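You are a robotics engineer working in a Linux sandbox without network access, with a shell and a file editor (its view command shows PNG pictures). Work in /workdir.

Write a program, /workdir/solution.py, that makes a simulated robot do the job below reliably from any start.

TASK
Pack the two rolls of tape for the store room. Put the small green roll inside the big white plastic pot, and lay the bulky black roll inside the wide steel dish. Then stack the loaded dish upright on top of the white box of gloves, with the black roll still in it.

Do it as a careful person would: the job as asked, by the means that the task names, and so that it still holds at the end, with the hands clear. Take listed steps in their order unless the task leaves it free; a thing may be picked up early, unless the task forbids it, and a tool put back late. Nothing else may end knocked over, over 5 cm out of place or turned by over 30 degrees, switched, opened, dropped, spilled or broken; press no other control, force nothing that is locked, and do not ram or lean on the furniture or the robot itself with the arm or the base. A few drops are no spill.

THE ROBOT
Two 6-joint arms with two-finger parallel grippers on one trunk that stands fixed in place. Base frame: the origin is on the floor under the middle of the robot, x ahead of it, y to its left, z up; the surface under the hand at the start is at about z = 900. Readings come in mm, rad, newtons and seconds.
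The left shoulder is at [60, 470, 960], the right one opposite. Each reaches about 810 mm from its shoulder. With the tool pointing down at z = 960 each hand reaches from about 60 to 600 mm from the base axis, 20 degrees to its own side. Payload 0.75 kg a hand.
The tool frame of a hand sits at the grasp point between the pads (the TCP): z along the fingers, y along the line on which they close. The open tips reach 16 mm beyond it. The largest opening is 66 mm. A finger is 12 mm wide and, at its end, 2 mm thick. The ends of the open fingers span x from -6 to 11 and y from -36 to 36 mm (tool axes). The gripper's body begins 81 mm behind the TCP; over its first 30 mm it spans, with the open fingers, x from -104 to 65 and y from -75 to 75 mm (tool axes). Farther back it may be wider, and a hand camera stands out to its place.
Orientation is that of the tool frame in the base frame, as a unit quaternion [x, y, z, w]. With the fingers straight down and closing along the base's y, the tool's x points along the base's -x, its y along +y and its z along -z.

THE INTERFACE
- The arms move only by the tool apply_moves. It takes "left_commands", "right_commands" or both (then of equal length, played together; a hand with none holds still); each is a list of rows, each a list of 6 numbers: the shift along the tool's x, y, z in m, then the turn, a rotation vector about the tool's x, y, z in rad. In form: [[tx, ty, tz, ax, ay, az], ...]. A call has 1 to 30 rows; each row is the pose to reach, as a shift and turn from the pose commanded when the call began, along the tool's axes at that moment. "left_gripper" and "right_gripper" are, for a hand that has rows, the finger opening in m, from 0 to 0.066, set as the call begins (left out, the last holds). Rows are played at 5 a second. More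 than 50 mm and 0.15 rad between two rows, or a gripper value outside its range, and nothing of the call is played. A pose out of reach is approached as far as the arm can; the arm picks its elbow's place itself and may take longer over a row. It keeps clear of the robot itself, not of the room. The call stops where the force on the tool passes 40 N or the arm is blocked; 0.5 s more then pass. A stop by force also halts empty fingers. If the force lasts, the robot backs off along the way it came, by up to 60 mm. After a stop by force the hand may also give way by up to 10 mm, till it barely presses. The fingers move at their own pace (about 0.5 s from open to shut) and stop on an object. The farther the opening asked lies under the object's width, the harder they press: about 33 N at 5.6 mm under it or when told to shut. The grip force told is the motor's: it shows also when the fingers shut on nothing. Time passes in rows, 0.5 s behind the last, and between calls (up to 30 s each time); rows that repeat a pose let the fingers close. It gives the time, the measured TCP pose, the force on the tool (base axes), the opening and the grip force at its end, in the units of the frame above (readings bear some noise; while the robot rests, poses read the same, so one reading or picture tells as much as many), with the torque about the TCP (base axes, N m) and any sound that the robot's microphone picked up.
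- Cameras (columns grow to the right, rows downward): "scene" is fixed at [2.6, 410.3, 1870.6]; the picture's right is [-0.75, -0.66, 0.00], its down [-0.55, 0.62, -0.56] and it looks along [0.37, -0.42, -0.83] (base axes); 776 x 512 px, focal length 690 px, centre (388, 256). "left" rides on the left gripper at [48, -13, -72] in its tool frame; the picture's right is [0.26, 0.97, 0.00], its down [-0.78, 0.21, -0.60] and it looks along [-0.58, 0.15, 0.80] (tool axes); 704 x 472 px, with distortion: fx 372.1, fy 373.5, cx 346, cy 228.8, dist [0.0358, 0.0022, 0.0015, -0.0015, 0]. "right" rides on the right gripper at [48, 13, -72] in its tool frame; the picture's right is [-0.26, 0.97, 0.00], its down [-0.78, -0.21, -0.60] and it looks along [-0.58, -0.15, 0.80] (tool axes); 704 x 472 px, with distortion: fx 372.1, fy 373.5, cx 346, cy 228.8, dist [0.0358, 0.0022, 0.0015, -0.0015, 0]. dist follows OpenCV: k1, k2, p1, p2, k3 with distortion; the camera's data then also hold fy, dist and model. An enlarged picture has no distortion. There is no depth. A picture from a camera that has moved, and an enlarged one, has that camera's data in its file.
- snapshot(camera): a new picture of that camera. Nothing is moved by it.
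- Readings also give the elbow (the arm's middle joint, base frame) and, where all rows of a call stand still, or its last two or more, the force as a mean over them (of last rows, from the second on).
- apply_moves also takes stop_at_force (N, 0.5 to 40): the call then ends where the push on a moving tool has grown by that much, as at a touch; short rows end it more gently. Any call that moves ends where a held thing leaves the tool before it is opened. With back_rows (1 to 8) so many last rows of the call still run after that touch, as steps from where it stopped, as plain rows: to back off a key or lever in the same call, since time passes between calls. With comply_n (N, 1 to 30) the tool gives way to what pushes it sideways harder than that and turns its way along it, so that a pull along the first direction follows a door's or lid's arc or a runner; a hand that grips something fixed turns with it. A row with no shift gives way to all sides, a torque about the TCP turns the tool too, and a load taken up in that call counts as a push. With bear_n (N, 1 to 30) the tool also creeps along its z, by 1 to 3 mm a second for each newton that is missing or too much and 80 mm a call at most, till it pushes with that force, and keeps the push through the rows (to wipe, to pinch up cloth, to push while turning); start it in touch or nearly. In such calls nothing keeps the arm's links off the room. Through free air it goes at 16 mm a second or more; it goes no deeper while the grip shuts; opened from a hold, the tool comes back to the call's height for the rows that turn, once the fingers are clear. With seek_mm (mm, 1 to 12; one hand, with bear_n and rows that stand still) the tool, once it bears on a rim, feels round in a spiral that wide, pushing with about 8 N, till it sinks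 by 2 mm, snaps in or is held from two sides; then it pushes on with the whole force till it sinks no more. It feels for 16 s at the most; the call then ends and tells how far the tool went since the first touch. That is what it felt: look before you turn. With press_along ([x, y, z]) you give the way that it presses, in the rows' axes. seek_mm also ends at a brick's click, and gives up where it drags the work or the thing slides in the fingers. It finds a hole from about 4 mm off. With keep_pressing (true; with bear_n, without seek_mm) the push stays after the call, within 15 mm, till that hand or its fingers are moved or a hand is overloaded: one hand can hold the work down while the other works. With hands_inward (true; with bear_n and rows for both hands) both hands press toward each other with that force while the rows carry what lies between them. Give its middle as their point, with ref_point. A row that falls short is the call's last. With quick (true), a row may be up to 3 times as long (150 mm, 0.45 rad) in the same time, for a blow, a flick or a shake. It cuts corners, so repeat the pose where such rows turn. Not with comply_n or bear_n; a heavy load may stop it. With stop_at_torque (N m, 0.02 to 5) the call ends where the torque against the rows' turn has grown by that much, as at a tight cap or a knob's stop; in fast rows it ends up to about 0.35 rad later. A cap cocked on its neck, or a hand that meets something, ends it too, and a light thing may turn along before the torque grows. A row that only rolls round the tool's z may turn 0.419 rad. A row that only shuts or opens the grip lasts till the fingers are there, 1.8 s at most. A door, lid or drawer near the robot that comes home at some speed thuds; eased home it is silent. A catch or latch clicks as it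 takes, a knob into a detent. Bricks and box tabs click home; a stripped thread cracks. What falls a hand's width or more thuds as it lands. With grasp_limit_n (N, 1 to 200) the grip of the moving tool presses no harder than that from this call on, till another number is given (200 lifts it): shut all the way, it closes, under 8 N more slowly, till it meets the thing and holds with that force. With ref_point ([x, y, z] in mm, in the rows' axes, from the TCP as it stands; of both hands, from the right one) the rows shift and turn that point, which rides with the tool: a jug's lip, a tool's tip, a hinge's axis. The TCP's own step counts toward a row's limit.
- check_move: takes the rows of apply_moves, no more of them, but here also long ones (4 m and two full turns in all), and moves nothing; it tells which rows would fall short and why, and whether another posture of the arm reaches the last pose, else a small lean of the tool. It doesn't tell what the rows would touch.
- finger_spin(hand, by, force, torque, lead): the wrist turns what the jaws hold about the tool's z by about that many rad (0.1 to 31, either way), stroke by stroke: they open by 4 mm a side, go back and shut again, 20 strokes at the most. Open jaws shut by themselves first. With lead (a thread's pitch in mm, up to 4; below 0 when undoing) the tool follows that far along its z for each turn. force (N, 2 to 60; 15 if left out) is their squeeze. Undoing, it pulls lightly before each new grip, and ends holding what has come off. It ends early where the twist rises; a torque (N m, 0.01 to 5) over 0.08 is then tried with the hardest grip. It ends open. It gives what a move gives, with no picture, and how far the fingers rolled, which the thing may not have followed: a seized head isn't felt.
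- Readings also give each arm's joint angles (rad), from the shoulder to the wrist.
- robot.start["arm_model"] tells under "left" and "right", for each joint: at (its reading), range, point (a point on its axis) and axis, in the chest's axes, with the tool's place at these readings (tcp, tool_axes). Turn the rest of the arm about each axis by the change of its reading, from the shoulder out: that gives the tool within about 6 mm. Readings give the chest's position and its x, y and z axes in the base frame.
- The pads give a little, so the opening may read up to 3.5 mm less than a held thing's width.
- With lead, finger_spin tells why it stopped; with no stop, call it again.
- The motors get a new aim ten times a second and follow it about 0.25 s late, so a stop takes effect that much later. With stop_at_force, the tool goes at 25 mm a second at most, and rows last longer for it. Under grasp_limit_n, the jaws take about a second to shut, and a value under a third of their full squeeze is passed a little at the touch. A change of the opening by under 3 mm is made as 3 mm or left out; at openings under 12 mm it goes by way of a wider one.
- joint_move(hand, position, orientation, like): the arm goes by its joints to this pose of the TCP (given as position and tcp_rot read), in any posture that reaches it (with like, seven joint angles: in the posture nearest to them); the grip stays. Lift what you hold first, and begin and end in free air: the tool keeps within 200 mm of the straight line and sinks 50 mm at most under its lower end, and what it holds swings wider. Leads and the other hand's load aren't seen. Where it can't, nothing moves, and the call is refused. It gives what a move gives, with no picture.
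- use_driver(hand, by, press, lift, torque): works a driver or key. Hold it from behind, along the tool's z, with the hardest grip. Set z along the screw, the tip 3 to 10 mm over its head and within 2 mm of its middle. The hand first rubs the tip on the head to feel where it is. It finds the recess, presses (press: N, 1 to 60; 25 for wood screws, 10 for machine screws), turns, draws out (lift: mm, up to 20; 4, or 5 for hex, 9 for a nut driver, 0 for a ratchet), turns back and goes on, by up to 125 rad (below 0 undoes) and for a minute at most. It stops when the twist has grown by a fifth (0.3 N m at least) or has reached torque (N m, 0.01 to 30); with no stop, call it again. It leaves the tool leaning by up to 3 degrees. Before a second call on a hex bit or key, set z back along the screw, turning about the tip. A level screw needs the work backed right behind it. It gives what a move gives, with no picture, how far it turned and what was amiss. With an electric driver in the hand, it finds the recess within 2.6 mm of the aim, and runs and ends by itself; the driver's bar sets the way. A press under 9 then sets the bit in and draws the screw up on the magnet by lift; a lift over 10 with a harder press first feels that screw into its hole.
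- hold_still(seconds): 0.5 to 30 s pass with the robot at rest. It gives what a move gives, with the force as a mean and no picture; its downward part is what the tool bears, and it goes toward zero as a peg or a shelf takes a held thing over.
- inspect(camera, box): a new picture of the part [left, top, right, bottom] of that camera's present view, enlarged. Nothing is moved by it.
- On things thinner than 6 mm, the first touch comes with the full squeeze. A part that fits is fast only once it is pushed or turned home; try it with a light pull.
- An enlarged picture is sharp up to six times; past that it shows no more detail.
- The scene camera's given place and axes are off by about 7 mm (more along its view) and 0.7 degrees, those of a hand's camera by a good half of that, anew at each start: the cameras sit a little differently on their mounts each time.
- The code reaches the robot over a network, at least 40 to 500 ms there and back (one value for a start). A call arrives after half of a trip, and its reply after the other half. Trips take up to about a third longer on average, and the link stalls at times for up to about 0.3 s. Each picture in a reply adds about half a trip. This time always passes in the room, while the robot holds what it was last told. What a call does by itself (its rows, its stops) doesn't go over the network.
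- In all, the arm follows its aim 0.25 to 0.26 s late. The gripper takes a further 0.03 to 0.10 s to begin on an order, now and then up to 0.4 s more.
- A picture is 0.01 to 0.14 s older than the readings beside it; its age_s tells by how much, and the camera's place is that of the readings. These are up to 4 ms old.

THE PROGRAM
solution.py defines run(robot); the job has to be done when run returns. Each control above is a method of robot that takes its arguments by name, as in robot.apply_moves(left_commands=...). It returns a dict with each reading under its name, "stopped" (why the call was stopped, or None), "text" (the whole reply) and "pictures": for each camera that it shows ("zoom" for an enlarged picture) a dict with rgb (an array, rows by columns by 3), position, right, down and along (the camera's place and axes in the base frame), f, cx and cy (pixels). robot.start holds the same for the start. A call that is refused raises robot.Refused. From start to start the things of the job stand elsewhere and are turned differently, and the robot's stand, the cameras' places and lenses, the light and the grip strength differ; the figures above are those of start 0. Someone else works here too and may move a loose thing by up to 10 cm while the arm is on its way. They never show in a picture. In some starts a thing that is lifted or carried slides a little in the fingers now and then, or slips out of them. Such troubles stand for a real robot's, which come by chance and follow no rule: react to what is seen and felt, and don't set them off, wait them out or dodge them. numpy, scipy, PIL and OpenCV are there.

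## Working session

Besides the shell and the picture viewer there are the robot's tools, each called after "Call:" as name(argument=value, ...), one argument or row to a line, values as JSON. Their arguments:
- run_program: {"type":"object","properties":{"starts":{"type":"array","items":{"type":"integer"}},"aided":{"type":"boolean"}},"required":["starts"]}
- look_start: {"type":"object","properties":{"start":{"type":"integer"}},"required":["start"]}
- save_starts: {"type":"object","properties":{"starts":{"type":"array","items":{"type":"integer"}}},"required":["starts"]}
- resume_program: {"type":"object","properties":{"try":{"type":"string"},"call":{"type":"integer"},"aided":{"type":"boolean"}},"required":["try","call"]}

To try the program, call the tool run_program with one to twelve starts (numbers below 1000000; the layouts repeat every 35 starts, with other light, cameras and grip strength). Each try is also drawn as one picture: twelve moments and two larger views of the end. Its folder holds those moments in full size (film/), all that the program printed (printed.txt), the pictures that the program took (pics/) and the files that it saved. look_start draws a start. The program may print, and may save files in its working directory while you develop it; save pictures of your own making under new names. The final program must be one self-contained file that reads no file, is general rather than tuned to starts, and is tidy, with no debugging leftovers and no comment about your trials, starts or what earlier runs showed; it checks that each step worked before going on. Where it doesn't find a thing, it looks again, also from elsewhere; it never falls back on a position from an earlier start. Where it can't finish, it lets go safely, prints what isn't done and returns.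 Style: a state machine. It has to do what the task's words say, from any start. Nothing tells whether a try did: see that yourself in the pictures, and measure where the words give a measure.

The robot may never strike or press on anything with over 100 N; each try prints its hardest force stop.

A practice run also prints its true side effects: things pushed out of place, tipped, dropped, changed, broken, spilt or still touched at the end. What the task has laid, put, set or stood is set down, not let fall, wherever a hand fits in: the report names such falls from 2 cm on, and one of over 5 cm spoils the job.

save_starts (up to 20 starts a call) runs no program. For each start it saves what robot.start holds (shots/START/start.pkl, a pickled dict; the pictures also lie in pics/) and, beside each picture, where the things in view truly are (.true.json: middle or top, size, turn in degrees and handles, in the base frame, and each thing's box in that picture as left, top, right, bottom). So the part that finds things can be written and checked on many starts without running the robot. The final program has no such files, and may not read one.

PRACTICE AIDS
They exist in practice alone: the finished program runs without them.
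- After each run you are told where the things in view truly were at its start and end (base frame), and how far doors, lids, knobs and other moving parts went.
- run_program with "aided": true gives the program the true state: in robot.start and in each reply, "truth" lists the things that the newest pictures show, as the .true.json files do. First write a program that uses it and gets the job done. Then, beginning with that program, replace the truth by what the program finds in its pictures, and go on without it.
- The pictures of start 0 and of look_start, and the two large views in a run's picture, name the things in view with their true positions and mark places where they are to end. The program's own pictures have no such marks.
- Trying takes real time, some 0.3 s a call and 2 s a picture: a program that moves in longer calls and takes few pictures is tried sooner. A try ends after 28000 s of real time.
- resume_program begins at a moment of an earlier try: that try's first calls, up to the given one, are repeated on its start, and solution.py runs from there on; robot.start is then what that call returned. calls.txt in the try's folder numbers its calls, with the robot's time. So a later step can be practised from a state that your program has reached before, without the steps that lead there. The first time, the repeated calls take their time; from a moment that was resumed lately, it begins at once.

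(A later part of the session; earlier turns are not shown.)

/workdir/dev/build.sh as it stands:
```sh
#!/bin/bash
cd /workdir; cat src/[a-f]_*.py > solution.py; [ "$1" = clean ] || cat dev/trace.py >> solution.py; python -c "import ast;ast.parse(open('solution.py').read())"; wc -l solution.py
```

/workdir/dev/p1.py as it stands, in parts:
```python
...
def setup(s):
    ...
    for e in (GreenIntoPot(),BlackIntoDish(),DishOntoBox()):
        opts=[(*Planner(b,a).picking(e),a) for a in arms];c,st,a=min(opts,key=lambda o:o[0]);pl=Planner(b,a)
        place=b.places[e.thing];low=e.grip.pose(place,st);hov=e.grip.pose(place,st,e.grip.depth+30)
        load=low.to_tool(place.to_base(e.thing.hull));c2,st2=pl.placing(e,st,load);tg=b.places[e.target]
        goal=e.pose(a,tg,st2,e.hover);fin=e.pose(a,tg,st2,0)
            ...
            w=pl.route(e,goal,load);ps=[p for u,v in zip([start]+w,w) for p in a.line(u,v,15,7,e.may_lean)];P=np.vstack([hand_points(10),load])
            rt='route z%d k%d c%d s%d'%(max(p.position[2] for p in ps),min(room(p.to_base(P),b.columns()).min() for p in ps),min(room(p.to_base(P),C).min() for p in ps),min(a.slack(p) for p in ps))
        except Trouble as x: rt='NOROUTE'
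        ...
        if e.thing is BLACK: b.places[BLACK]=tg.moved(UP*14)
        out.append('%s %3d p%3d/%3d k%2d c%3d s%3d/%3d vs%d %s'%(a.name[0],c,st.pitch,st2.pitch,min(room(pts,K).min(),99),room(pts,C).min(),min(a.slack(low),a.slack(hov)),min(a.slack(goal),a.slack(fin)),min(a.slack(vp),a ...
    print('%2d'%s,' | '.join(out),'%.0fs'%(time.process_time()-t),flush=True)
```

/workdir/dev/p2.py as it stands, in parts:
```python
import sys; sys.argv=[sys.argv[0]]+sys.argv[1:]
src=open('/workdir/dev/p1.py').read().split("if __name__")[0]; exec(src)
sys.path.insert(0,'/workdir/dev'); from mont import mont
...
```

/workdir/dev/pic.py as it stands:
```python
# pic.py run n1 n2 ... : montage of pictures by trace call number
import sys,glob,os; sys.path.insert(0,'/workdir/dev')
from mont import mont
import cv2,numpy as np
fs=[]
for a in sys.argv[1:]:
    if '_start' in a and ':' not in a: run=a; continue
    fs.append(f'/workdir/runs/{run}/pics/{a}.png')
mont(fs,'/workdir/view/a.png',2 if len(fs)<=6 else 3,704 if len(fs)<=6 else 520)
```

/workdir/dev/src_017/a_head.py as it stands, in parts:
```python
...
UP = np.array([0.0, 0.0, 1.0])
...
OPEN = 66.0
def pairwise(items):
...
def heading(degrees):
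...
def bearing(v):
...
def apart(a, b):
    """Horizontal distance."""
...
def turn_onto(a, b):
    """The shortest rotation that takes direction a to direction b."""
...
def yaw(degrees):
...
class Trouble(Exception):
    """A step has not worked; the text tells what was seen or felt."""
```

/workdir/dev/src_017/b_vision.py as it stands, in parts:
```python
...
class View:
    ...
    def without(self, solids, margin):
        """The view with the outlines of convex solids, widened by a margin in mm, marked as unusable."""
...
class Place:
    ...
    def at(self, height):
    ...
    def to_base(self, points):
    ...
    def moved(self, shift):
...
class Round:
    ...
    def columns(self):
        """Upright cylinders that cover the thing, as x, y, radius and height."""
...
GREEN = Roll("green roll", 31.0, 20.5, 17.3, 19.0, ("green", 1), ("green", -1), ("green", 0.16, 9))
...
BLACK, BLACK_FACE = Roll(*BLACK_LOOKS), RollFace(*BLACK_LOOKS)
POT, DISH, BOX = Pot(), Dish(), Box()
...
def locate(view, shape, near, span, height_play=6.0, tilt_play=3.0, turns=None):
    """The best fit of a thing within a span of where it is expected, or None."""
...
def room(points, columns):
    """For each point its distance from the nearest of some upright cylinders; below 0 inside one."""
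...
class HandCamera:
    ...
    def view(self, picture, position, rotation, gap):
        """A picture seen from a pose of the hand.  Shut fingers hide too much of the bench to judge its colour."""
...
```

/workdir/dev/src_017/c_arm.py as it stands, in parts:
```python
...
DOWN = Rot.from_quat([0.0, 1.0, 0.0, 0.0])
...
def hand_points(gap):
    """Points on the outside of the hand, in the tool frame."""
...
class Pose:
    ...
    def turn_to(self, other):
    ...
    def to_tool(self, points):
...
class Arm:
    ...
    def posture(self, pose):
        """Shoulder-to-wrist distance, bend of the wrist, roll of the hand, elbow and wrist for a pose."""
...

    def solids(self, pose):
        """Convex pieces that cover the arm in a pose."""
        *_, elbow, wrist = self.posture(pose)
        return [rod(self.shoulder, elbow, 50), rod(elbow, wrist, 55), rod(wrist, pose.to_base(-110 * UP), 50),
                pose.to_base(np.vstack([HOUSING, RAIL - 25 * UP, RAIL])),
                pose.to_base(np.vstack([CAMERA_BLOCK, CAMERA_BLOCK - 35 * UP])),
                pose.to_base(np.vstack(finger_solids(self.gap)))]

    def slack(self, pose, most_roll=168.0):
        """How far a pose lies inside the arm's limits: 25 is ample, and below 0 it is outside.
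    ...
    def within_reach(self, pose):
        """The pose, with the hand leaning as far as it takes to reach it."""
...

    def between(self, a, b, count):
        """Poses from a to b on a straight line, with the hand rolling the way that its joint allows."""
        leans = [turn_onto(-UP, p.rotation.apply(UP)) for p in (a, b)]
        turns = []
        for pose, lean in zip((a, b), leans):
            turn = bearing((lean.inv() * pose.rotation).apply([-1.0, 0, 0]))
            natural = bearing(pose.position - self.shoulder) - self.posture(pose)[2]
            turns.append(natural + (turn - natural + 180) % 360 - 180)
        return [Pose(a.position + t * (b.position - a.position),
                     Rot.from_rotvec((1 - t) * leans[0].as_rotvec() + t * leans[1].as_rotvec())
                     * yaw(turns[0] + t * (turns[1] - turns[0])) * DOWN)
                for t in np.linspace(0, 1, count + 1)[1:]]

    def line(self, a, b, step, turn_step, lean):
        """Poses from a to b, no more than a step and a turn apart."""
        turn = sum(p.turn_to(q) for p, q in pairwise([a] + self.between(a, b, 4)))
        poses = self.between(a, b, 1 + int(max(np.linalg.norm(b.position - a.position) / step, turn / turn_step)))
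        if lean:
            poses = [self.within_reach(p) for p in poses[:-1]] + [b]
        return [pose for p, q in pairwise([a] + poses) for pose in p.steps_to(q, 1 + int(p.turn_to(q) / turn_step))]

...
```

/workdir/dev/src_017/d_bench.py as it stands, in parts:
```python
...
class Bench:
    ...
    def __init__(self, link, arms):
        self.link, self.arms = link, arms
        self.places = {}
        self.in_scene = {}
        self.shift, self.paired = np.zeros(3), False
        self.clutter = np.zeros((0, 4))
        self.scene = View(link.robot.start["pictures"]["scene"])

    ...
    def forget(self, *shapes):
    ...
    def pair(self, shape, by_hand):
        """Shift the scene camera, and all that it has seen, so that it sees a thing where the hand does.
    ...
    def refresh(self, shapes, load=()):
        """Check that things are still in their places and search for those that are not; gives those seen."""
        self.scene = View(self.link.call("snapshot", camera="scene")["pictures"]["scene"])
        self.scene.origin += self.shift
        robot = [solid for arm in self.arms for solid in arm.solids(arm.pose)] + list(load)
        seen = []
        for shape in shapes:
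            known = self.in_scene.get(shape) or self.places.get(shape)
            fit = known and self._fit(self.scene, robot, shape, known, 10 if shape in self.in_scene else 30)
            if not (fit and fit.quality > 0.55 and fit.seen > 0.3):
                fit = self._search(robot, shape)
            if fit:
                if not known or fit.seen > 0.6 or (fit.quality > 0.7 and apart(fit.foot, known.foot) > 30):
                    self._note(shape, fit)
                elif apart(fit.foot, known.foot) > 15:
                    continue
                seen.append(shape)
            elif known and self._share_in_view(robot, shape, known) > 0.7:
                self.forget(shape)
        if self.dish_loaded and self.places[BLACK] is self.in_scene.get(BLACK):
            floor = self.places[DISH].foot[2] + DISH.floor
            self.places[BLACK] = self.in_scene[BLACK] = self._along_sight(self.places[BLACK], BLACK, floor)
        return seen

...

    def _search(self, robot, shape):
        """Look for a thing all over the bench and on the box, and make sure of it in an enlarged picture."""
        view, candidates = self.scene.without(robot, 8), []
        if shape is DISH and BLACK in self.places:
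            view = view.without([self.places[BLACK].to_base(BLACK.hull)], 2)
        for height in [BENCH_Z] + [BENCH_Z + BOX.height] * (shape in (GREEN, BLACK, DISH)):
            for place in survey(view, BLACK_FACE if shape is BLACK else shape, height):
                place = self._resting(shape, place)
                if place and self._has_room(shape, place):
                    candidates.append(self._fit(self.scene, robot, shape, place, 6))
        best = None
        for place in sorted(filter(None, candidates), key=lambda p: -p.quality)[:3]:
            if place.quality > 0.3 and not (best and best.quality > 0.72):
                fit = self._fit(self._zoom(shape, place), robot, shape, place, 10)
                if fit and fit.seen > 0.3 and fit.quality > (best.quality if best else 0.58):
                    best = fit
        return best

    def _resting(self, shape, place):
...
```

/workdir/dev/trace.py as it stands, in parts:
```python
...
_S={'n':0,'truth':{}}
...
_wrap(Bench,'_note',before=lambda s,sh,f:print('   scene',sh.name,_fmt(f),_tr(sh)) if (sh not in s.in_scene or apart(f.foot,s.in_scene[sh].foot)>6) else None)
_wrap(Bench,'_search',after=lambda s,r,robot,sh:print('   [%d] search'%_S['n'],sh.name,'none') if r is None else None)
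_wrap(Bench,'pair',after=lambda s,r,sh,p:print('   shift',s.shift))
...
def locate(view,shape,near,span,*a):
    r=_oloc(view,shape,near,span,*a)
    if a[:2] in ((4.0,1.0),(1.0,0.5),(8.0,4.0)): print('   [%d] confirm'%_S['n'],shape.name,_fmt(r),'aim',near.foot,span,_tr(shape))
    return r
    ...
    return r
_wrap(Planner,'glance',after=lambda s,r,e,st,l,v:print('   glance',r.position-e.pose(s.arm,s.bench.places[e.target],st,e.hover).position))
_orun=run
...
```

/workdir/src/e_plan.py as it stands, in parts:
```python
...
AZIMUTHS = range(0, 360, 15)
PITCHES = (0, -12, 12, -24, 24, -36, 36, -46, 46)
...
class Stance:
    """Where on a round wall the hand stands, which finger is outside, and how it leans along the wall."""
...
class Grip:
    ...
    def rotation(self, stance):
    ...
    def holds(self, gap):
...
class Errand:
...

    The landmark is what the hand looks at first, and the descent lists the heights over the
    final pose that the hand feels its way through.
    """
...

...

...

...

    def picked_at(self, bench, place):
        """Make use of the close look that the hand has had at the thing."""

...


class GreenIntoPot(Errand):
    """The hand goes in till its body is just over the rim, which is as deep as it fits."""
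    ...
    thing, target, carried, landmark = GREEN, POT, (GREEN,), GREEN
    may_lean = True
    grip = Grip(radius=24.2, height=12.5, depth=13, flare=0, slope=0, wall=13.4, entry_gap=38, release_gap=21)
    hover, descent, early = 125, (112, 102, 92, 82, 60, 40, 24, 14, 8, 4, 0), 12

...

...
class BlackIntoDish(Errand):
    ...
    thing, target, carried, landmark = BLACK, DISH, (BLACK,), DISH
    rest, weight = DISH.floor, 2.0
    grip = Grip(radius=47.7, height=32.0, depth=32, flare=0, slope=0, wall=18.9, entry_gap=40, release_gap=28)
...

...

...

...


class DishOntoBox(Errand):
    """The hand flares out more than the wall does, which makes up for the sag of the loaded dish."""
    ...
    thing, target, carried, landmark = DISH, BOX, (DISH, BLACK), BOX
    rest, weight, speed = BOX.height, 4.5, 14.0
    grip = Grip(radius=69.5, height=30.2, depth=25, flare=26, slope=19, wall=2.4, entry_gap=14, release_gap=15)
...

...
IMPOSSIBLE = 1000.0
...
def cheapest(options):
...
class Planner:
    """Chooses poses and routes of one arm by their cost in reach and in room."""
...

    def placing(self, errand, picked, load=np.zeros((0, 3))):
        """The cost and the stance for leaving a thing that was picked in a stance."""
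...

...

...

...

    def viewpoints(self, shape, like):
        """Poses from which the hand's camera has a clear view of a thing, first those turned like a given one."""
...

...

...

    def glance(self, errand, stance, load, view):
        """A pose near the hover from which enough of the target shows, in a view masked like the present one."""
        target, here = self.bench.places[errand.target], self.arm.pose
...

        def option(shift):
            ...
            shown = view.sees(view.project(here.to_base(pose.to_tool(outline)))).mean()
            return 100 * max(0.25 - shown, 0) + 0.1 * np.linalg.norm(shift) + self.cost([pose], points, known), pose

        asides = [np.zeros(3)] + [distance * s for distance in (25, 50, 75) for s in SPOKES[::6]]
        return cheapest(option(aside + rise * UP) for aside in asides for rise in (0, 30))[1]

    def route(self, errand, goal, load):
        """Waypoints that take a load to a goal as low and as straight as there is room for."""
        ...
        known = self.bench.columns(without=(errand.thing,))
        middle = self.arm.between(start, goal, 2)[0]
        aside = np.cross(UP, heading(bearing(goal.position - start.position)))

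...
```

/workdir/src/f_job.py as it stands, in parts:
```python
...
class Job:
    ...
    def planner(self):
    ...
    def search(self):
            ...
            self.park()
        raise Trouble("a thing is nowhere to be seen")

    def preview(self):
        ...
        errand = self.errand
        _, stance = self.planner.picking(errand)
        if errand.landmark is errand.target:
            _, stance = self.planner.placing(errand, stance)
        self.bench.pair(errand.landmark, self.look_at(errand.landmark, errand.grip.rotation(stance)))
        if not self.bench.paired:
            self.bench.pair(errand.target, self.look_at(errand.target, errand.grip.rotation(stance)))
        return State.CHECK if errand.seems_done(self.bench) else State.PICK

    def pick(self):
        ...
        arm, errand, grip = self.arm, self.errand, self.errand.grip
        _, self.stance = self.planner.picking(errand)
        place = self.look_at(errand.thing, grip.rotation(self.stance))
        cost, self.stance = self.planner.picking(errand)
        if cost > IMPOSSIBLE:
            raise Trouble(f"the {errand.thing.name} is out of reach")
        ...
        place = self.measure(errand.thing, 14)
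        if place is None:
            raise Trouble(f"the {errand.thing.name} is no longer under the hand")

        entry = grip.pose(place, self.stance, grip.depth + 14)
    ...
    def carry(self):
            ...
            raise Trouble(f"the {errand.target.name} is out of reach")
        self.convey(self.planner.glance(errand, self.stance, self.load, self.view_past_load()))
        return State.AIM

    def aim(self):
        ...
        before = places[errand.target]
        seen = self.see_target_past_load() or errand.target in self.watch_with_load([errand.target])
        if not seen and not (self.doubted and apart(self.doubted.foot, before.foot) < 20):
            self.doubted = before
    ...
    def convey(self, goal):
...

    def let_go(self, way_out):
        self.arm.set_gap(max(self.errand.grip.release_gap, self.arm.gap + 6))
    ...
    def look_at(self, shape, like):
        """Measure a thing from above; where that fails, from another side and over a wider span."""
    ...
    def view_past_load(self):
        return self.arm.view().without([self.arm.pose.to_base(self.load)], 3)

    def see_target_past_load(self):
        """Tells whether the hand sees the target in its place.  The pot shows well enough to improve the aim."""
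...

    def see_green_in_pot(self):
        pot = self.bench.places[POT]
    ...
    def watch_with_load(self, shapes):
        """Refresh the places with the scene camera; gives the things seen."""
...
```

```bash
cd /workdir; cat > dev/picn.py <<'E'
# picn.py run call : the picture file that belongs to a trace call number
import sys,re,glob,os
def picof(run,n):
    calls=[l.split() for l in open(f'/workdir/runs/{run}/calls.txt')]
    k=sum(1 for c in calls[:n] if c[3] in('snapshot','inspect'))
    return k
E
for r in 59 63 51 56; do echo $r; ls runs/017_start$r/pics | grep -E "(left|right).png" | tr '\n' ' '; echo; done
```

```text
59
000_left.png 000_right.png 011_left.png 014_left.png 018_left.png 025_left.png 039_left.png 044_left.png 070_left.png 077_right.png 084_right.png 088_right.png 094_right.png 105_right.png 111_right.png 138_right.png 144_left.png 147_left.png 152_left.png 157_left.png 170_left.png 174_left.png 198_left.png 
63
000_left.png 000_right.png 011_left.png 013_left.png 016_left.png 019_left.png 022_left.png 026_left.png 030_left.png 034_left.png 049_left.png 054_left.png 080_left.png 087_right.png 095_right.png 099_right.png 105_right.png 144_right.png 149_right.png 153_right.png 164_right.png 169_right.png 171_right.png 175_right.png 177_right.png 187_right.png 193_right.png 218_right.png 226_left.png 228_left.png 231_left.png 234_left.png 236_left.png 238_left.png 241_left.png 243_left.png 253_left.png 257_left.png 283_left.png 285_left.png 287_left.png 
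51
000_left.png 000_right.png 010_left.png 012_left.png 016_left.png 020_left.png 023_left.png 025_left.png 029_left.png 033_left.png 044_left.png 048_left.png 074_left.png 080_right.png 085_right.png 089_right.png 095_right.png 105_right.png 111_right.png 141_right.png 145_right.png 149_right.png 154_right.png 164_right.png 170_right.png 197_right.png 199_right.png 205_left.png 209_left.png 212_left.png 215_left.png 217_left.png 220_left.png 226_left.png 232_left.png 243_left.png 250_left.png 282_left.png 284_left.png 286_left.png 292_left.png 294_left.png 296_left.png 299_left.png 301_left.png 303_left.png 307_right.png 309_right.png 311_right.png 314_right.png 316_right.png 318_right.png 324_left.png 326_left.png 328_left.png 331_left.png 333_left.png 335_left.png 339_right.png 341_right.png 343_right.png 345_right.png 348_right.png 350_right.png 355_left.png 357_left.png 359_left.png 361_left.png 364_left.png 366_left.png 369_right.png 371_right.png 374_right.png 376_right.png 378_right.png 380_right.png 385_left.png 387_left.png 389_left.png 391_left.png 394_left.png 396_left.png 399_right.png 401_right.png 403_right.png 406_right.png 408_right.png 410_right.png 415_left.png 417_left.png 419_left.png 421_left.png 423_left.png 426_left.png 429_right.png 431_right.png 433_right.png 435_right.png 438_right.png 440_right.png 445_left.png 447_left.png 449_left.png 451_left.png 453_left.png 455_left.png 459_right.png 461_right.png 463_right.png 465_right.png 467_right.png 469_right.png 475_left.png 477_left.png 479_left.png 481_left.png 483_left.png 485_left.png 489_right.png 491_right.png 493_right.png 495_right.png 497_right.png 499_right.png 
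56
000_left.png 000_right.png 010_left.png 013_left.png 017_left.png 019_left.png 031_left.png 035_left.png 062_left.png 069_right.png 074_right.png 078_right.png 080_right.png 091_right.png 097_right.png 121_right.png 126_left.png 129_left.png 132_left.png 135_left.png 149_left.png 153_left.png 191_left.png 
```

```bash
cd /workdir; python dev/pic.py 017_start59 174_left 017_start63 257_left 017_start51 111_right 170_right 017_start56 035_left 017_start51 250_left
```

```text
(no output)
```

View /workdir/view/a.png

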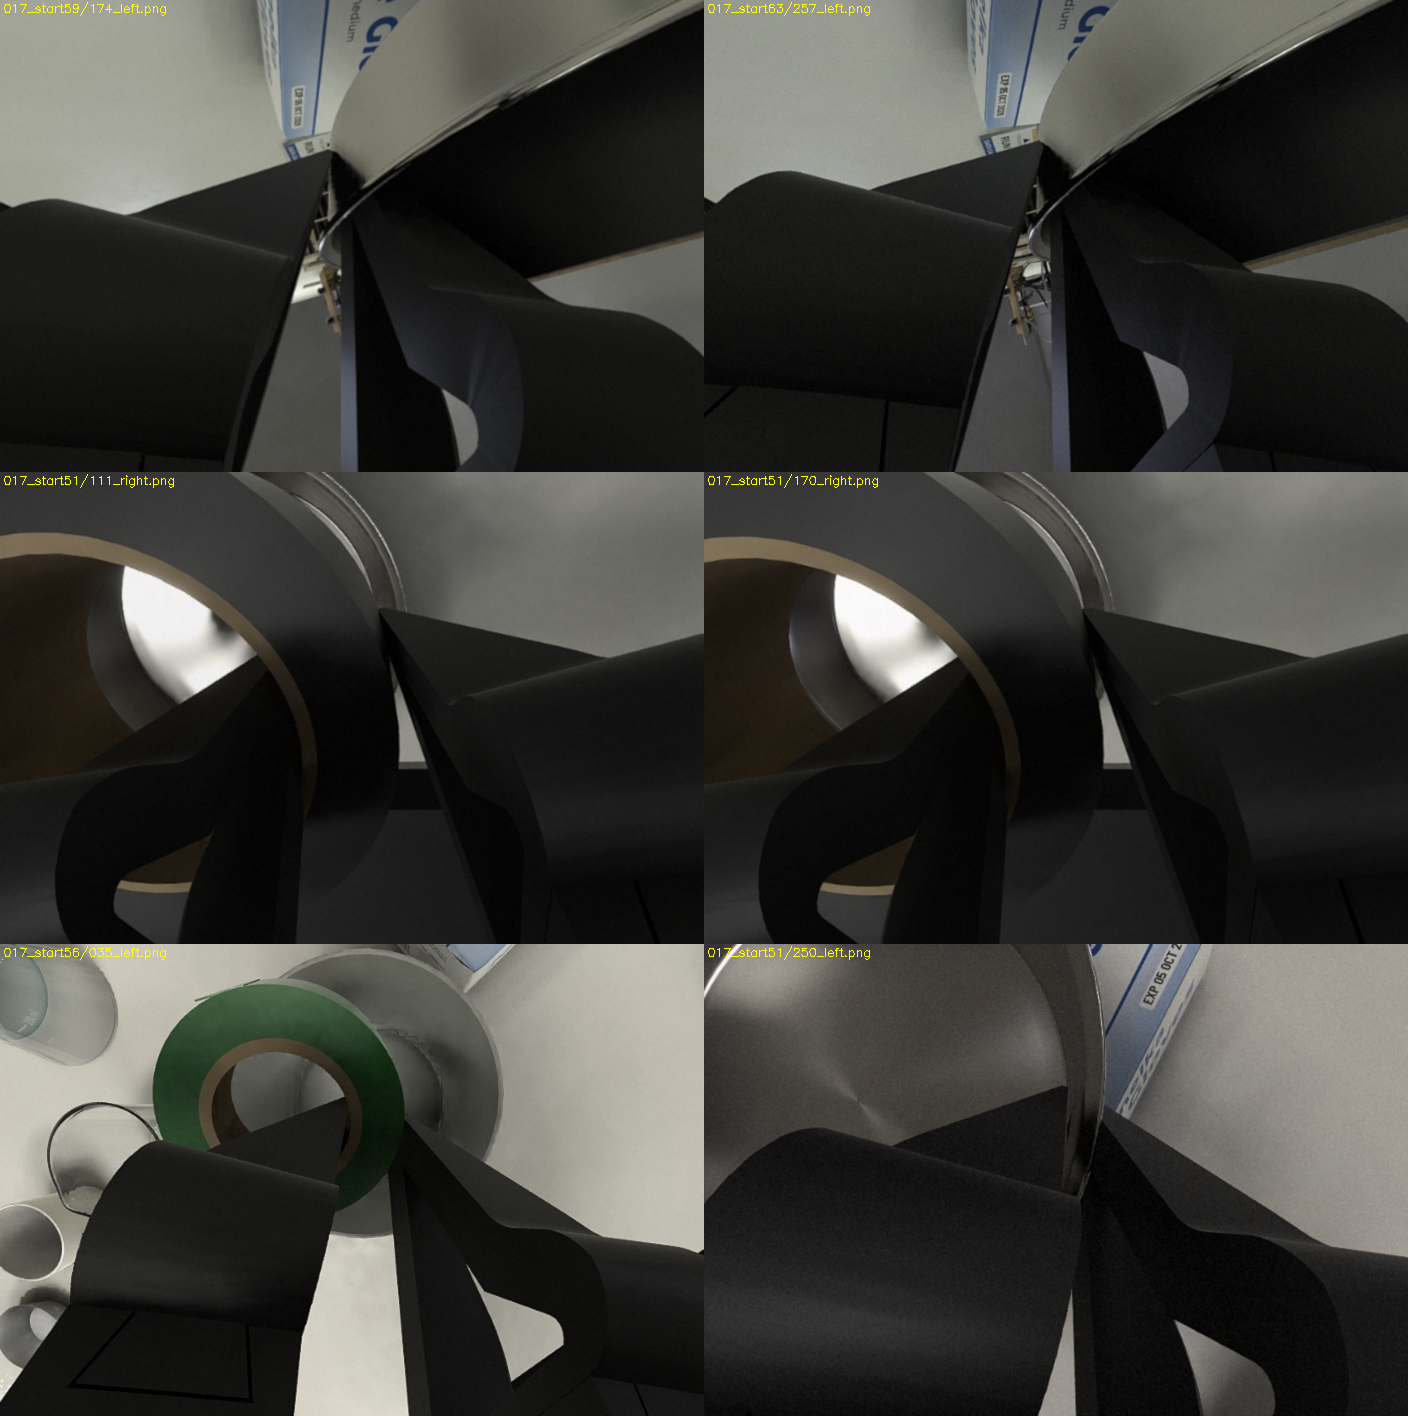

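```bash
cd /workdir; cat > /tmp/e.py <<'E'
import sys; sys.path.insert(0,'/workdir/dev'); from sub import *
s=open(A).read()
a=s.index("    def between(self, a, b, count):"); b=s.index("        if lean:\n            poses = [self.within_reach")
s=s[:a]+'''    def between(self, a, b, count, lean):
        """Poses from a to b on a straight line, with the hand rolling the way that its joint allows.

        A hand that may lean keeps the direction of its lean as it rolls.  Any other turns about the
        vertical, so that its load stays level.
        """
        tips, turns = [], []
        for pose in (a, b):
            tip = turn_onto(-UP, pose.rotation.apply(UP))
            turn = bearing((tip.inv() * pose.rotation).apply([-1.0, 0, 0]))
            natural = bearing(pose.position - self.shoulder) - self.roll(pose)
            turns.append(natural + (turn - natural + 180) % 360 - 180)
            tips.append((tip if lean else yaw(-turn) * tip * yaw(turn)).as_rotvec())
        poses = []
        for t in np.linspace(0, 1, count + 1)[1:]:
            tip, turn = Rot.from_rotvec((1 - t) * tips[0] + t * tips[1]), yaw((1 - t) * turns[0] + t * turns[1])
            poses.append(Pose((1 - t) * a.position + t * b.position, (tip * turn if lean else turn * tip) * DOWN))
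        return poses

    def line(self, a, b, step, turn_step, lean):
        """Poses from a to b, no more than a step and a turn apart."""
        turn = sum(p.turn_to(q) for p, q in pairwise([a] + self.between(a, b, 4, lean)))
        count = 1 + int(max(np.linalg.norm(b.position - a.position) / step, turn / turn_step))
        poses = self.between(a, b, count, lean)
'''+s[b:]
open(A,'w').write(s)
sub(A,'''    def solids(self, pose):''','''    def roll(self, pose):
        return self.posture(pose)[2]

    def solids(self, pose):''')

s=open(P).read()
a=s.index("    def placing(self, errand, picked"); b=s.index("    def viewpoints(self")
s=s[:a]+'''    def placings(self, errand, picked, load=np.zeros((0, 3))):
        """The cost, the stance and the hand's roll for each way of leaving a thing that was picked in a stance."""
        target = self.bench.places[errand.target]
        points = np.vstack([hand_points(errand.grip.release_gap), load])
        known = self.bench.columns(without=(errand.target, errand.thing, BLACK))
        stances = errand.stances(picked)
        lowest = errand.pose(self.arm, target, stances[0], 0).position[2]

        def option(stance):
            low = errand.pose(self.arm, target, stance, 0)
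            if self.arm.slack(low) < 0:
                return 3 * IMPOSSIBLE, stance, 0.0
            high = errand.pose(self.arm, target, stance, errand.hover)
            return self.cost([low, high], points, known) + 1.5 * (low.position[2] - lowest), stance, self.arm.roll(low)

        return [option(stance) for stance in stances]

    def placing(self, errand, picked, load):
        """The cost and the stance for leaving what the hand holds."""
        now = self.arm.roll(self.arm.pose)
        return cheapest((cost + errand.roll_cost(roll - now), stance)
                        for cost, stance, roll in self.placings(errand, picked, load))

    def picking(self, errand):
        """The cost of an errand, the stance for picking its thing and the stance for leaving it."""
        grip, place = errand.grip, self.bench.places[errand.thing]
        nested = errand.thing in (BLACK, DISH) and self.bench.dish_loaded
        known = self.bench.columns(without=(BLACK, DISH) if nested else (errand.thing,))
        narrow, wide = hand_points(grip.entry_gap), hand_points(OPEN)

        def option(stance):
            low, hover = grip.pose(place, stance), grip.pose(place, stance, grip.depth + 30)
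            if self.arm.slack(low) < 0:
                return 3 * IMPOSSIBLE, stance, 0.0
            higher = self.arm.within_reach(hover.moved(60 * UP))
            cost = self.cost([low], narrow, known) + self.cost([hover, higher], wide, known)
            return cost + 0.012 * stance.pitch ** 2, stance, self.arm.roll(low)

        best = (np.inf, None, None)
        for pitch, side in product(PITCHES, (1, -1)):
            picks = [option(Stance(azimuth, side, pitch)) for azimuth in AZIMUTHS]
            price, stance, _ = cheapest(picks)
            if price < best[0]:
                pairs = product(picks, self.placings(errand, stance))
                best = cheapest([best, *((a[0] + b[0] + errand.roll_cost(b[2] - a[2]), a[1], b[1]) for a, b in pairs)])
        return best

'''+s[b:]
open(P,'w').write(s)
sub(P,'''    def picked_at(self, bench, place):
        """Make use''','''    def roll_cost(self, degrees):
        return 0.03 * abs(degrees) + (0.0 if self.may_lean else 0.8) * max(abs(degrees) - 90, 0)

    def picked_at(self, bench, place):
        """Make use''')
sub(P,"self.arm.between(start, goal, 2)[0]","self.arm.between(start, goal, 2, errand.may_lean)[0]")
sub(P,'''    def glance(self, errand, stance, load, view):
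        """A pose near the hover from which enough of the target shows, in a view masked like the present one."""''','''    def glance(self, errand, stance, load, view, share):
        """A pose near the hover from which a share of the target shows, in a view masked like the present one."""''')
sub(P,"100 * max(0.25 - shown, 0)","100 * max(share - shown, 0)")
sub(P,"for distance in (25, 50, 75) for s","for distance in (25, 50, 75, 105) for s")

sub(J,'''        _, stance = self.planner.picking(errand)
        if errand.landmark is errand.target:
            _, stance = self.planner.placing(errand, stance)
        self.bench.pair(errand.landmark, self.look_at(errand.landmark, errand.grip.rotation(stance)))
        if not self.bench.paired:
            self.bench.pair(errand.target, self.look_at(errand.target, errand.grip.rotation(stance)))
''','''        _, picking, leaving = self.planner.picking(errand)
        for shape, stance in ((errand.thing, picking), (errand.target, leaving)):
            if shape is errand.landmark or (shape is errand.target and not self.bench.paired):
                self.bench.pair(shape, self.look_at(shape, errand.grip.rotation(stance)))
''')
sub(J,"        _, self.stance = self.planner.picking(errand)\n","        _, self.stance, _ = self.planner.picking(errand)\n")
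sub(J,"        cost, self.stance = self.planner.picking(errand)\n","        cost, self.stance, _ = self.planner.picking(errand)\n")
sub(J,"        self.convey(self.planner.glance(errand, self.stance, self.load, self.view_past_load()))\n","        self.step_aside(0.33)\n")
sub(J,'''        seen = self.see_target_past_load() or errand.target in self.watch_with_load([errand.target])
''','''        seen = self.see_target()
        if not seen:
            self.step_aside(0.6)
            seen = self.see_target()
''')
sub(J,'''    def let_go(self, way_out):''','''    def step_aside(self, share):
        """Take the load to where the hand's camera sees a share of the target."""
        self.convey(self.planner.glance(self.errand, self.stance, self.load, self.view_past_load(), share))

    def let_go(self, way_out):''')
sub(J,"self.arm.view().without([self.arm.pose.to_base(self.load)], 3)","self.arm.view().without([self.arm.pose.to_base(self.load)], 4)")
s=open(J).read()
a=s.index("    def see_target_past_load(self):"); b=s.index("    def see_green_in_pot")
s=s[:a]+'''    def see_target(self):
        """Tells whether the loaded hand, or else the scene camera, sees the target.

        The pot shows well enough past the load to improve the aim.
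        """
        shape, places = self.errand.target, self.bench.places
        aim = places[shape]
        fit = locate(self.view_past_load(), shape, aim, 28, 4.0, 1.0, aim.turn + np.array(shape.turn_play))
        off = apart(fit.foot, aim.foot) if fit and fit.seen > 0.1 else np.inf
        if off < shape.play and fit.quality > (0.35 if off < 10 else 0.45 if fit.seen > 0.3 else 0.55):
            if shape is POT:
                places[shape] = aim.moved((fit.at(POT.height) - aim.foot) * (1, 1, 0))
            return True
        return shape in self.watch_with_load([shape])

'''.replace("shape.play","self.errand.leeway")+s[b:]
open(J,'w').write(s)
sub(P,'''    The landmark is what the hand looks at first, and the descent lists the heights over the
    final pose that the hand feels its way through.''','''    The landmark is what the hand looks at first.  The leeway is how far from its noted place the
    loaded hand may see the target.  The descent lists the heights over the final pose that the
    hand feels its way through.''')
sub(P,"    may_lean = True\n","    may_lean, leeway = True, 45\n")
sub(P,"rest, weight = DISH.floor, 2.0","rest, weight, leeway = DISH.floor, 2.0, 16")
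sub(P,"rest, weight, speed = BOX.height, 4.5, 14.0","rest, weight, speed, leeway = BOX.height, 4.5, 14.0, 26")
sub(J,'''        raise Trouble("a thing is nowhere to be seen")''','''        self.setbacks[errand] += 2
        raise Trouble("a thing is nowhere to be seen")''')

# implausible finds
sub(B,"fit = self._search(robot, shape)\n","fit = self._search(robot, shape, known)\n")
sub(B,'''    def _search(self, robot, shape):
        """Look for a thing all over the bench and on the box, and make sure of it in an enlarged picture."""''','''    def _search(self, robot, shape, known):
        """Look for a thing all over the bench and on the box, and make sure of it in an enlarged picture."""''')
sub(B,'''                if fit and fit.seen > 0.3 and fit.quality > (best.quality if best else 0.58):
                    best = fit
        return best
''','''                if fit and self._credible(shape, fit, known) and not (best and best.quality > fit.quality):
                    best = fit
        return best

    def _credible(self, shape, fit, known):
        """A fit far from the last known place, or where a hand has looked in vain, has to be a better one."""
        in_vain = any(s is shape and apart(p.foot, fit.foot) < 25 for s, p in self.not_there)
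        far = known and apart(known.foot, fit.foot) > 150
        return fit.seen > 0.3 and fit.quality > (0.75 if in_vain or far else 0.58)

    def rule_out(self, shape):
        self.not_there.append((shape, self.places[shape]))
        self.forget(shape)
''')
sub(B,"        self.in_scene = {}\n","        self.in_scene = {}\n        self.not_there = []\n")
sub(J,'''        if place is None:
            raise Trouble(f"the {self.arm.name} hand does not see''','''        if place is None:
            self.bench.rule_out(shape)
            raise Trouble(f"the {self.arm.name} hand does not see''')
sub(T,"after=lambda s,r,robot,sh:print","after=lambda s,r,robot,sh,known:print")
sub(T,"after=lambda s,r,e,st,l,v:print","after=lambda s,r,e,st,l,v,sh:print")
sub(T,"    if a[:2] in ((4.0,1.0)","""    if a[:2]==(4.0,1.0):
        import pickle; pickle.dump(dict(rgb=view.rgb.astype(np.uint8),usable=view.usable.astype(bool),origin=view.origin,axes=view.axes,focal=view.focal,centre=view.centre,dist=view.dist,white=view.white,name=shape.name,foot=near.foot,turn=near.turn),open('confirm%d.pkl'%_S['n'],'wb'))
    if a[:2] in ((4.0,1.0)""")
E
python /tmp/e.py; dev/build.sh
python - <<'E'
import re
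s=open('/workdir/dev/p1.py').read()
s=s.replace("c,st,a=min(opts,key=lambda o:o[0])","c,st,st2,a=min(opts,key=lambda o:o[0])")
s=s.replace("c2,st2=pl.placing(e,st,load);","")
s=s.replace("rt='route z%d k%d c%d s%d'%(","rt='r%d n%d z%d k%d c%d s%d'%(a.roll(fin)-a.roll(low),len(ps),")
s=s.replace("out.append('%s %3d p%3d/%3d k%2d c%3d s%3d/%3d vs%d %s'%(a.name[0],c,st.pitch,st2.pitch,min(room(pts,K).min(),99),room(pts,C).min(),min(a.slack(low),a.slack(hov)),min(a.slack(goal),a.slack(fin)),min(a.slack(vp),a.slack(vt)),rt))",
"out.append('%s %3d p%d k%d c%d s%d/%d %s'%(a.name[0],c,st.pitch,min(room(pts,K).min(),99),min(room(pts,C).min(),99),min(a.slack(low),a.slack(hov)),min(a.slack(goal),a.slack(fin)),rt))")
open('/workdir/dev/p1.py','w').write(s)
E
(python dev/p1.py $(seq 0 17) > /tmp/o1 &  python dev/p1.py $(seq 18 34) > /tmp/o2; wait); cat /tmp/o1 /tmp/o2 | cut -d'|' -f2-
```

```text
1851 solution.py
 r   6 p24 k99 c99 s90/27 r0 n18 z1010 k31 c123 s27 | l  10 p12 k32 c99 s27/23 r69 n22 z1040 k22 c119 s14 6s
 r   5 p12 k99 c99 s82/19 r-3 n18 z1011 k37 c142 s19 | l   3 p-12 k99 c99 s51/21 r9 n20 z1041 k41 c150 s21 5s
 r   0 p0 k99 c99 s87/25 r0 n22 z1012 k38 c119 s25 | l   2 p12 k30 c99 s54/23 r-18 n22 z1040 k41 c164 s23 4s
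 r   0 p0 k99 c99 s89/25 r4 n22 z1012 k38 c129 s25 | l   2 p12 k30 c99 s42/23 r6 n22 z1040 k41 c123 s23 5s
 r   0 p0 k86 c99 s79/31 r0 n16 z1012 k38 c114 s31 | r  10 p24 k99 c99 s36/20 r-29 n20 z1039 k37 c153 s20 6s
 r   0 p0 k99 c99 s54/25 r4 n24 z1012 k38 c107 s25 | r  10 p24 k99 c99 s27/20 r-13 n22 z1039 k41 c184 s20 6s
 r   0 p0 k99 c80 s39/29 r-1 n20 z1012 k38 c92 s29 | l   9 p-24 k43 c99 s27/23 r62 n30 z1072 k9 c133 s10 6s
 r   0 p0 k74 c83 s59/24 r6 n18 z1012 k37 c55 s24 | l   8 p12 k44 c99 s34/20 r60 n24 z1040 k21 c114 s20 4s
 r  24 p36 k99 c99 s41/16 r-24 n30 z1010 k37 c158 s16 | l  42 p-46 k99 c99 s26/16 r92 n20 z1042 k41 c209 s16 5s
 r   0 p0 k99 c99 s81/31 r1 n22 z1012 k38 c133 s31 | r  41 p-46 k99 c99 s48/16 r-74 n24 z1042 k41 c153 s16 7s
 r   0 p0 k99 c99 s65/35 r2 n20 z1012 k38 c95 s35 | r  19 p24 k99 c99 s38/17 r32 n22 z1039 k41 c175 s17 6s
 r   0 p0 k99 c58 s68/25 r0 n20 z1012 k38 c86 s25 | l   2 p-12 k31 c99 s49/22 r13 n22 z1041 k39 c176 s22 4s
 r   1 p12 k99 c99 s66/24 r1 n18 z1011 k37 c113 s24 | l  28 p-36 k69 c99 s25/16 r40 n20 z1042 k41 c210 s16 5s
 r   0 p0 k99 c99 s80/24 r-5 n18 z1012 k37 c155 s24 | r  10 p24 k99 c99 s24/20 r5 n18 z1039 k41 c182 s20 5s
 r   1 p12 k99 c99 s82/25 r-4 n20 z1011 k37 c116 s25 | l   2 p-12 k36 c99 s58/22 r7 n22 z1041 k41 c201 s22 4s
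 r   0 p0 k99 c99 s75/27 r0 n22 z1012 k38 c96 s27 | l  17 p12 k40 c99 s28/17 r59 n24 z1040 k27 c173 s15 4s
 r   3 p12 k99 c99 s81/21 r-5 n20 z1011 k37 c149 s21 | l  30 p-36 k92 c99 s44/16 r86 n22 z1042 k41 c195 s16 4s
 r   0 p0 k99 c99 s64/25 r-4 n20 z1012 k38 c96 s25 | l  17 p12 k99 c99 s42/16 r-10 n24 z1040 k41 c215 s16 5s
 r   0 p0 k99 c33 s44/26 r-2 n18 z1012 k37 c71 s26 | l  35 p-36 k34 c99 s28/16 r30 n27 z1072 k24 c134 s16 4s
 r   0 p0 k84 c99 s76/25 r2 n18 z1012 k37 c127 s25 | r  10 p24 k99 c99 s37/20 r25 n20 z1039 k41 c180 s20 4s
 r   0 p0 k99 c99 s71/33 r0 n20 z1012 k38 c83 s33 | l   2 p0 k42 c99 s35/23 r60 n24 z1041 k38 c179 s22 5s
 r   0 p0 k99 c99 s84/27 r0 n18 z1012 k37 c154 s27 | l  28 p-36 k99 c99 s37/16 r-31 n20 z1042 k41 c146 s16 6s
 r   7 p24 k99 c90 s66/24 r-7 n26 z1010 k37 c40 s24 | l  33 p-36 k21 c99 s42/20 r87 n26 z1072 k22 c148 s20 5s
 r   0 p0 k99 c67 s77/32 r-2 n20 z1012 k38 c92 s32 | r  10 p24 k99 c99 s24/20 r8 n22 z1039 k41 c60 s20 5s
 r   1 p12 k99 c99 s82/24 r-2 n18 z1011 k37 c150 s24 | l  26 p36 k81 c99 s33/17 r-5 n20 z1038 k41 c138 s17 5s
 r  15 p36 k99 c99 s44/23 r1 n26 z1010 k37 c67 s23 | l   4 p12 k60 c99 s55/21 r8 n20 z1040 k41 c201 s21 5s
 r   0 p0 k99 c99 s83/61 r0 n22 z1012 k38 c85 s61 | r  18 p36 k99 c99 s57/22 r-78 n30 z1038 k33 c119 s22 7s
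 r   0 p0 k64 c87 s65/50 r2 n18 z1012 k37 c61 s50 | r   2 p12 k99 c99 s45/22 r6 n22 z1040 k41 c156 s22 6s
 r   1 p12 k99 c99 s66/26 r-2 n18 z1011 k37 c80 s26 | l  31 p-36 k41 c99 s26/16 r42 n22 z1042 k28 c154 s16 5s
 r   8 p24 k90 c99 s66/21 r3 n16 z1010 k37 c134 s21 | r  27 p36 k92 c99 s27/17 r-20 n16 z1038 k33 c143 s17 4s
 r  13 p24 k99 c83 s59/17 r-5 n18 z1010 k31 c77 s17 | l   5 p12 k29 c99 s42/32 r76 n22 z1040 k22 c193 s28 4s
 r   7 p24 k99 c95 s61/22 r0 n28 z1010 k37 c68 s22 | l   1 p0 k30 c99 s57/25 r45 n24 z1041 k35 c162 s25 4s
 r   1 p0 k99 c99 s62/23 r24 n18 z1012 k37 c147 s23 | r  51 p-46 k99 c99 s66/13 r80 n22 z1042 k41 c226 s13 5s
 r  15 p24 k99 c99 s51/16 r-7 n20 z1010 k37 c116 s16 | l  25 p-36 k83 c99 s27/17 r30 n20 z1042 k28 c212 s17 4s
 r  13 p24 k99 c99 s54/17 r-6 n16 z1010 k31 c137 s17 | l  13 p12 k38 c99 s41/27 r99 n26 z1040 k22 c152 s16 4s
```

```bash
cd /workdir; cat > dev/p2.py <<'E'
# planner under random moves of one thing
import sys; sys.argv,args=sys.argv[:1],sys.argv[1:]
exec(open('/workdir/dev/p1.py').read().split("if __name__")[0])
rng=np.random.default_rng(int(args[0]))
for s in map(int,args[1:]):
  r=setup(s)
  if r is None: continue
  link,arms,b,C=r; true=dict(b.places)
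  for trial in range(3):
    b.places=dict(true); sh=[GREEN,POT,BLACK,DISH,DISH,BOX][rng.integers(6)]
    for _ in range(50):
        d=rng.uniform(55,100)*heading(rng.uniform(0,360)); p=true[sh].moved(d)
        pts=p.to_base(sh.hull); pts[:,2]=905
        if room(pts,np.vstack([b.columns(without=(sh,)),C])).min()>8 and pts[:,0].min()>245: break
    else: continue
    b.places[sh]=p
    for e in (GreenIntoPot(),BlackIntoDish(),DishOntoBox()):
        place=b.places[e.thing];tg=b.places[e.target]
        if sh in (e.thing,e.target):
            opts=[(*Planner(b,a).picking(e),a) for a in arms];c,st,st2,a=min(opts,key=lambda o:o[0]);pl=Planner(b,a)
            low=e.grip.pose(place,st);load=low.to_tool(place.to_base(e.thing.hull));goal=e.pose(a,tg,st2,e.hover)
            start=low.moved(UP*30);keep=dict(link.readings)
            link.readings={**keep,a.name+'_position':start.position,a.name+'_tcp_rot':start.rotation.as_quat()}
            b.forget(e.thing)
            if e.thing is DISH: b.forget(BLACK)
            try:
                w=pl.route(e,goal,load);ps=[p for u,v in zip([start]+w,w) for p in a.line(u,v,15,7,e.may_lean)];P=np.vstack([hand_points(10),load])
                k=min(room(p.to_base(P),b.columns()).min() for p in ps);sl=min(a.slack(p) for p in ps)
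                rt='n%d k%d s%d'%(len(ps),k,sl);bad=k<10 or sl<8
            except Trouble as x: rt='NOROUTE';bad=True
            link.readings=keep
            if bad or c>80: print(s,sh.name,d,e.thing.name,place.foot,tg.foot,a.name,int(c),st,st2.azimuth,rt,flush=True)
        b.forget(e.thing)
        if e.thing is BLACK: b.places[BLACK]=tg.moved(UP*14)
print('end')
E
nohup python dev/p2.py 1 $(seq 0 34) > /tmp/p2.out 2>&1 &
```

```text
(no output)
```

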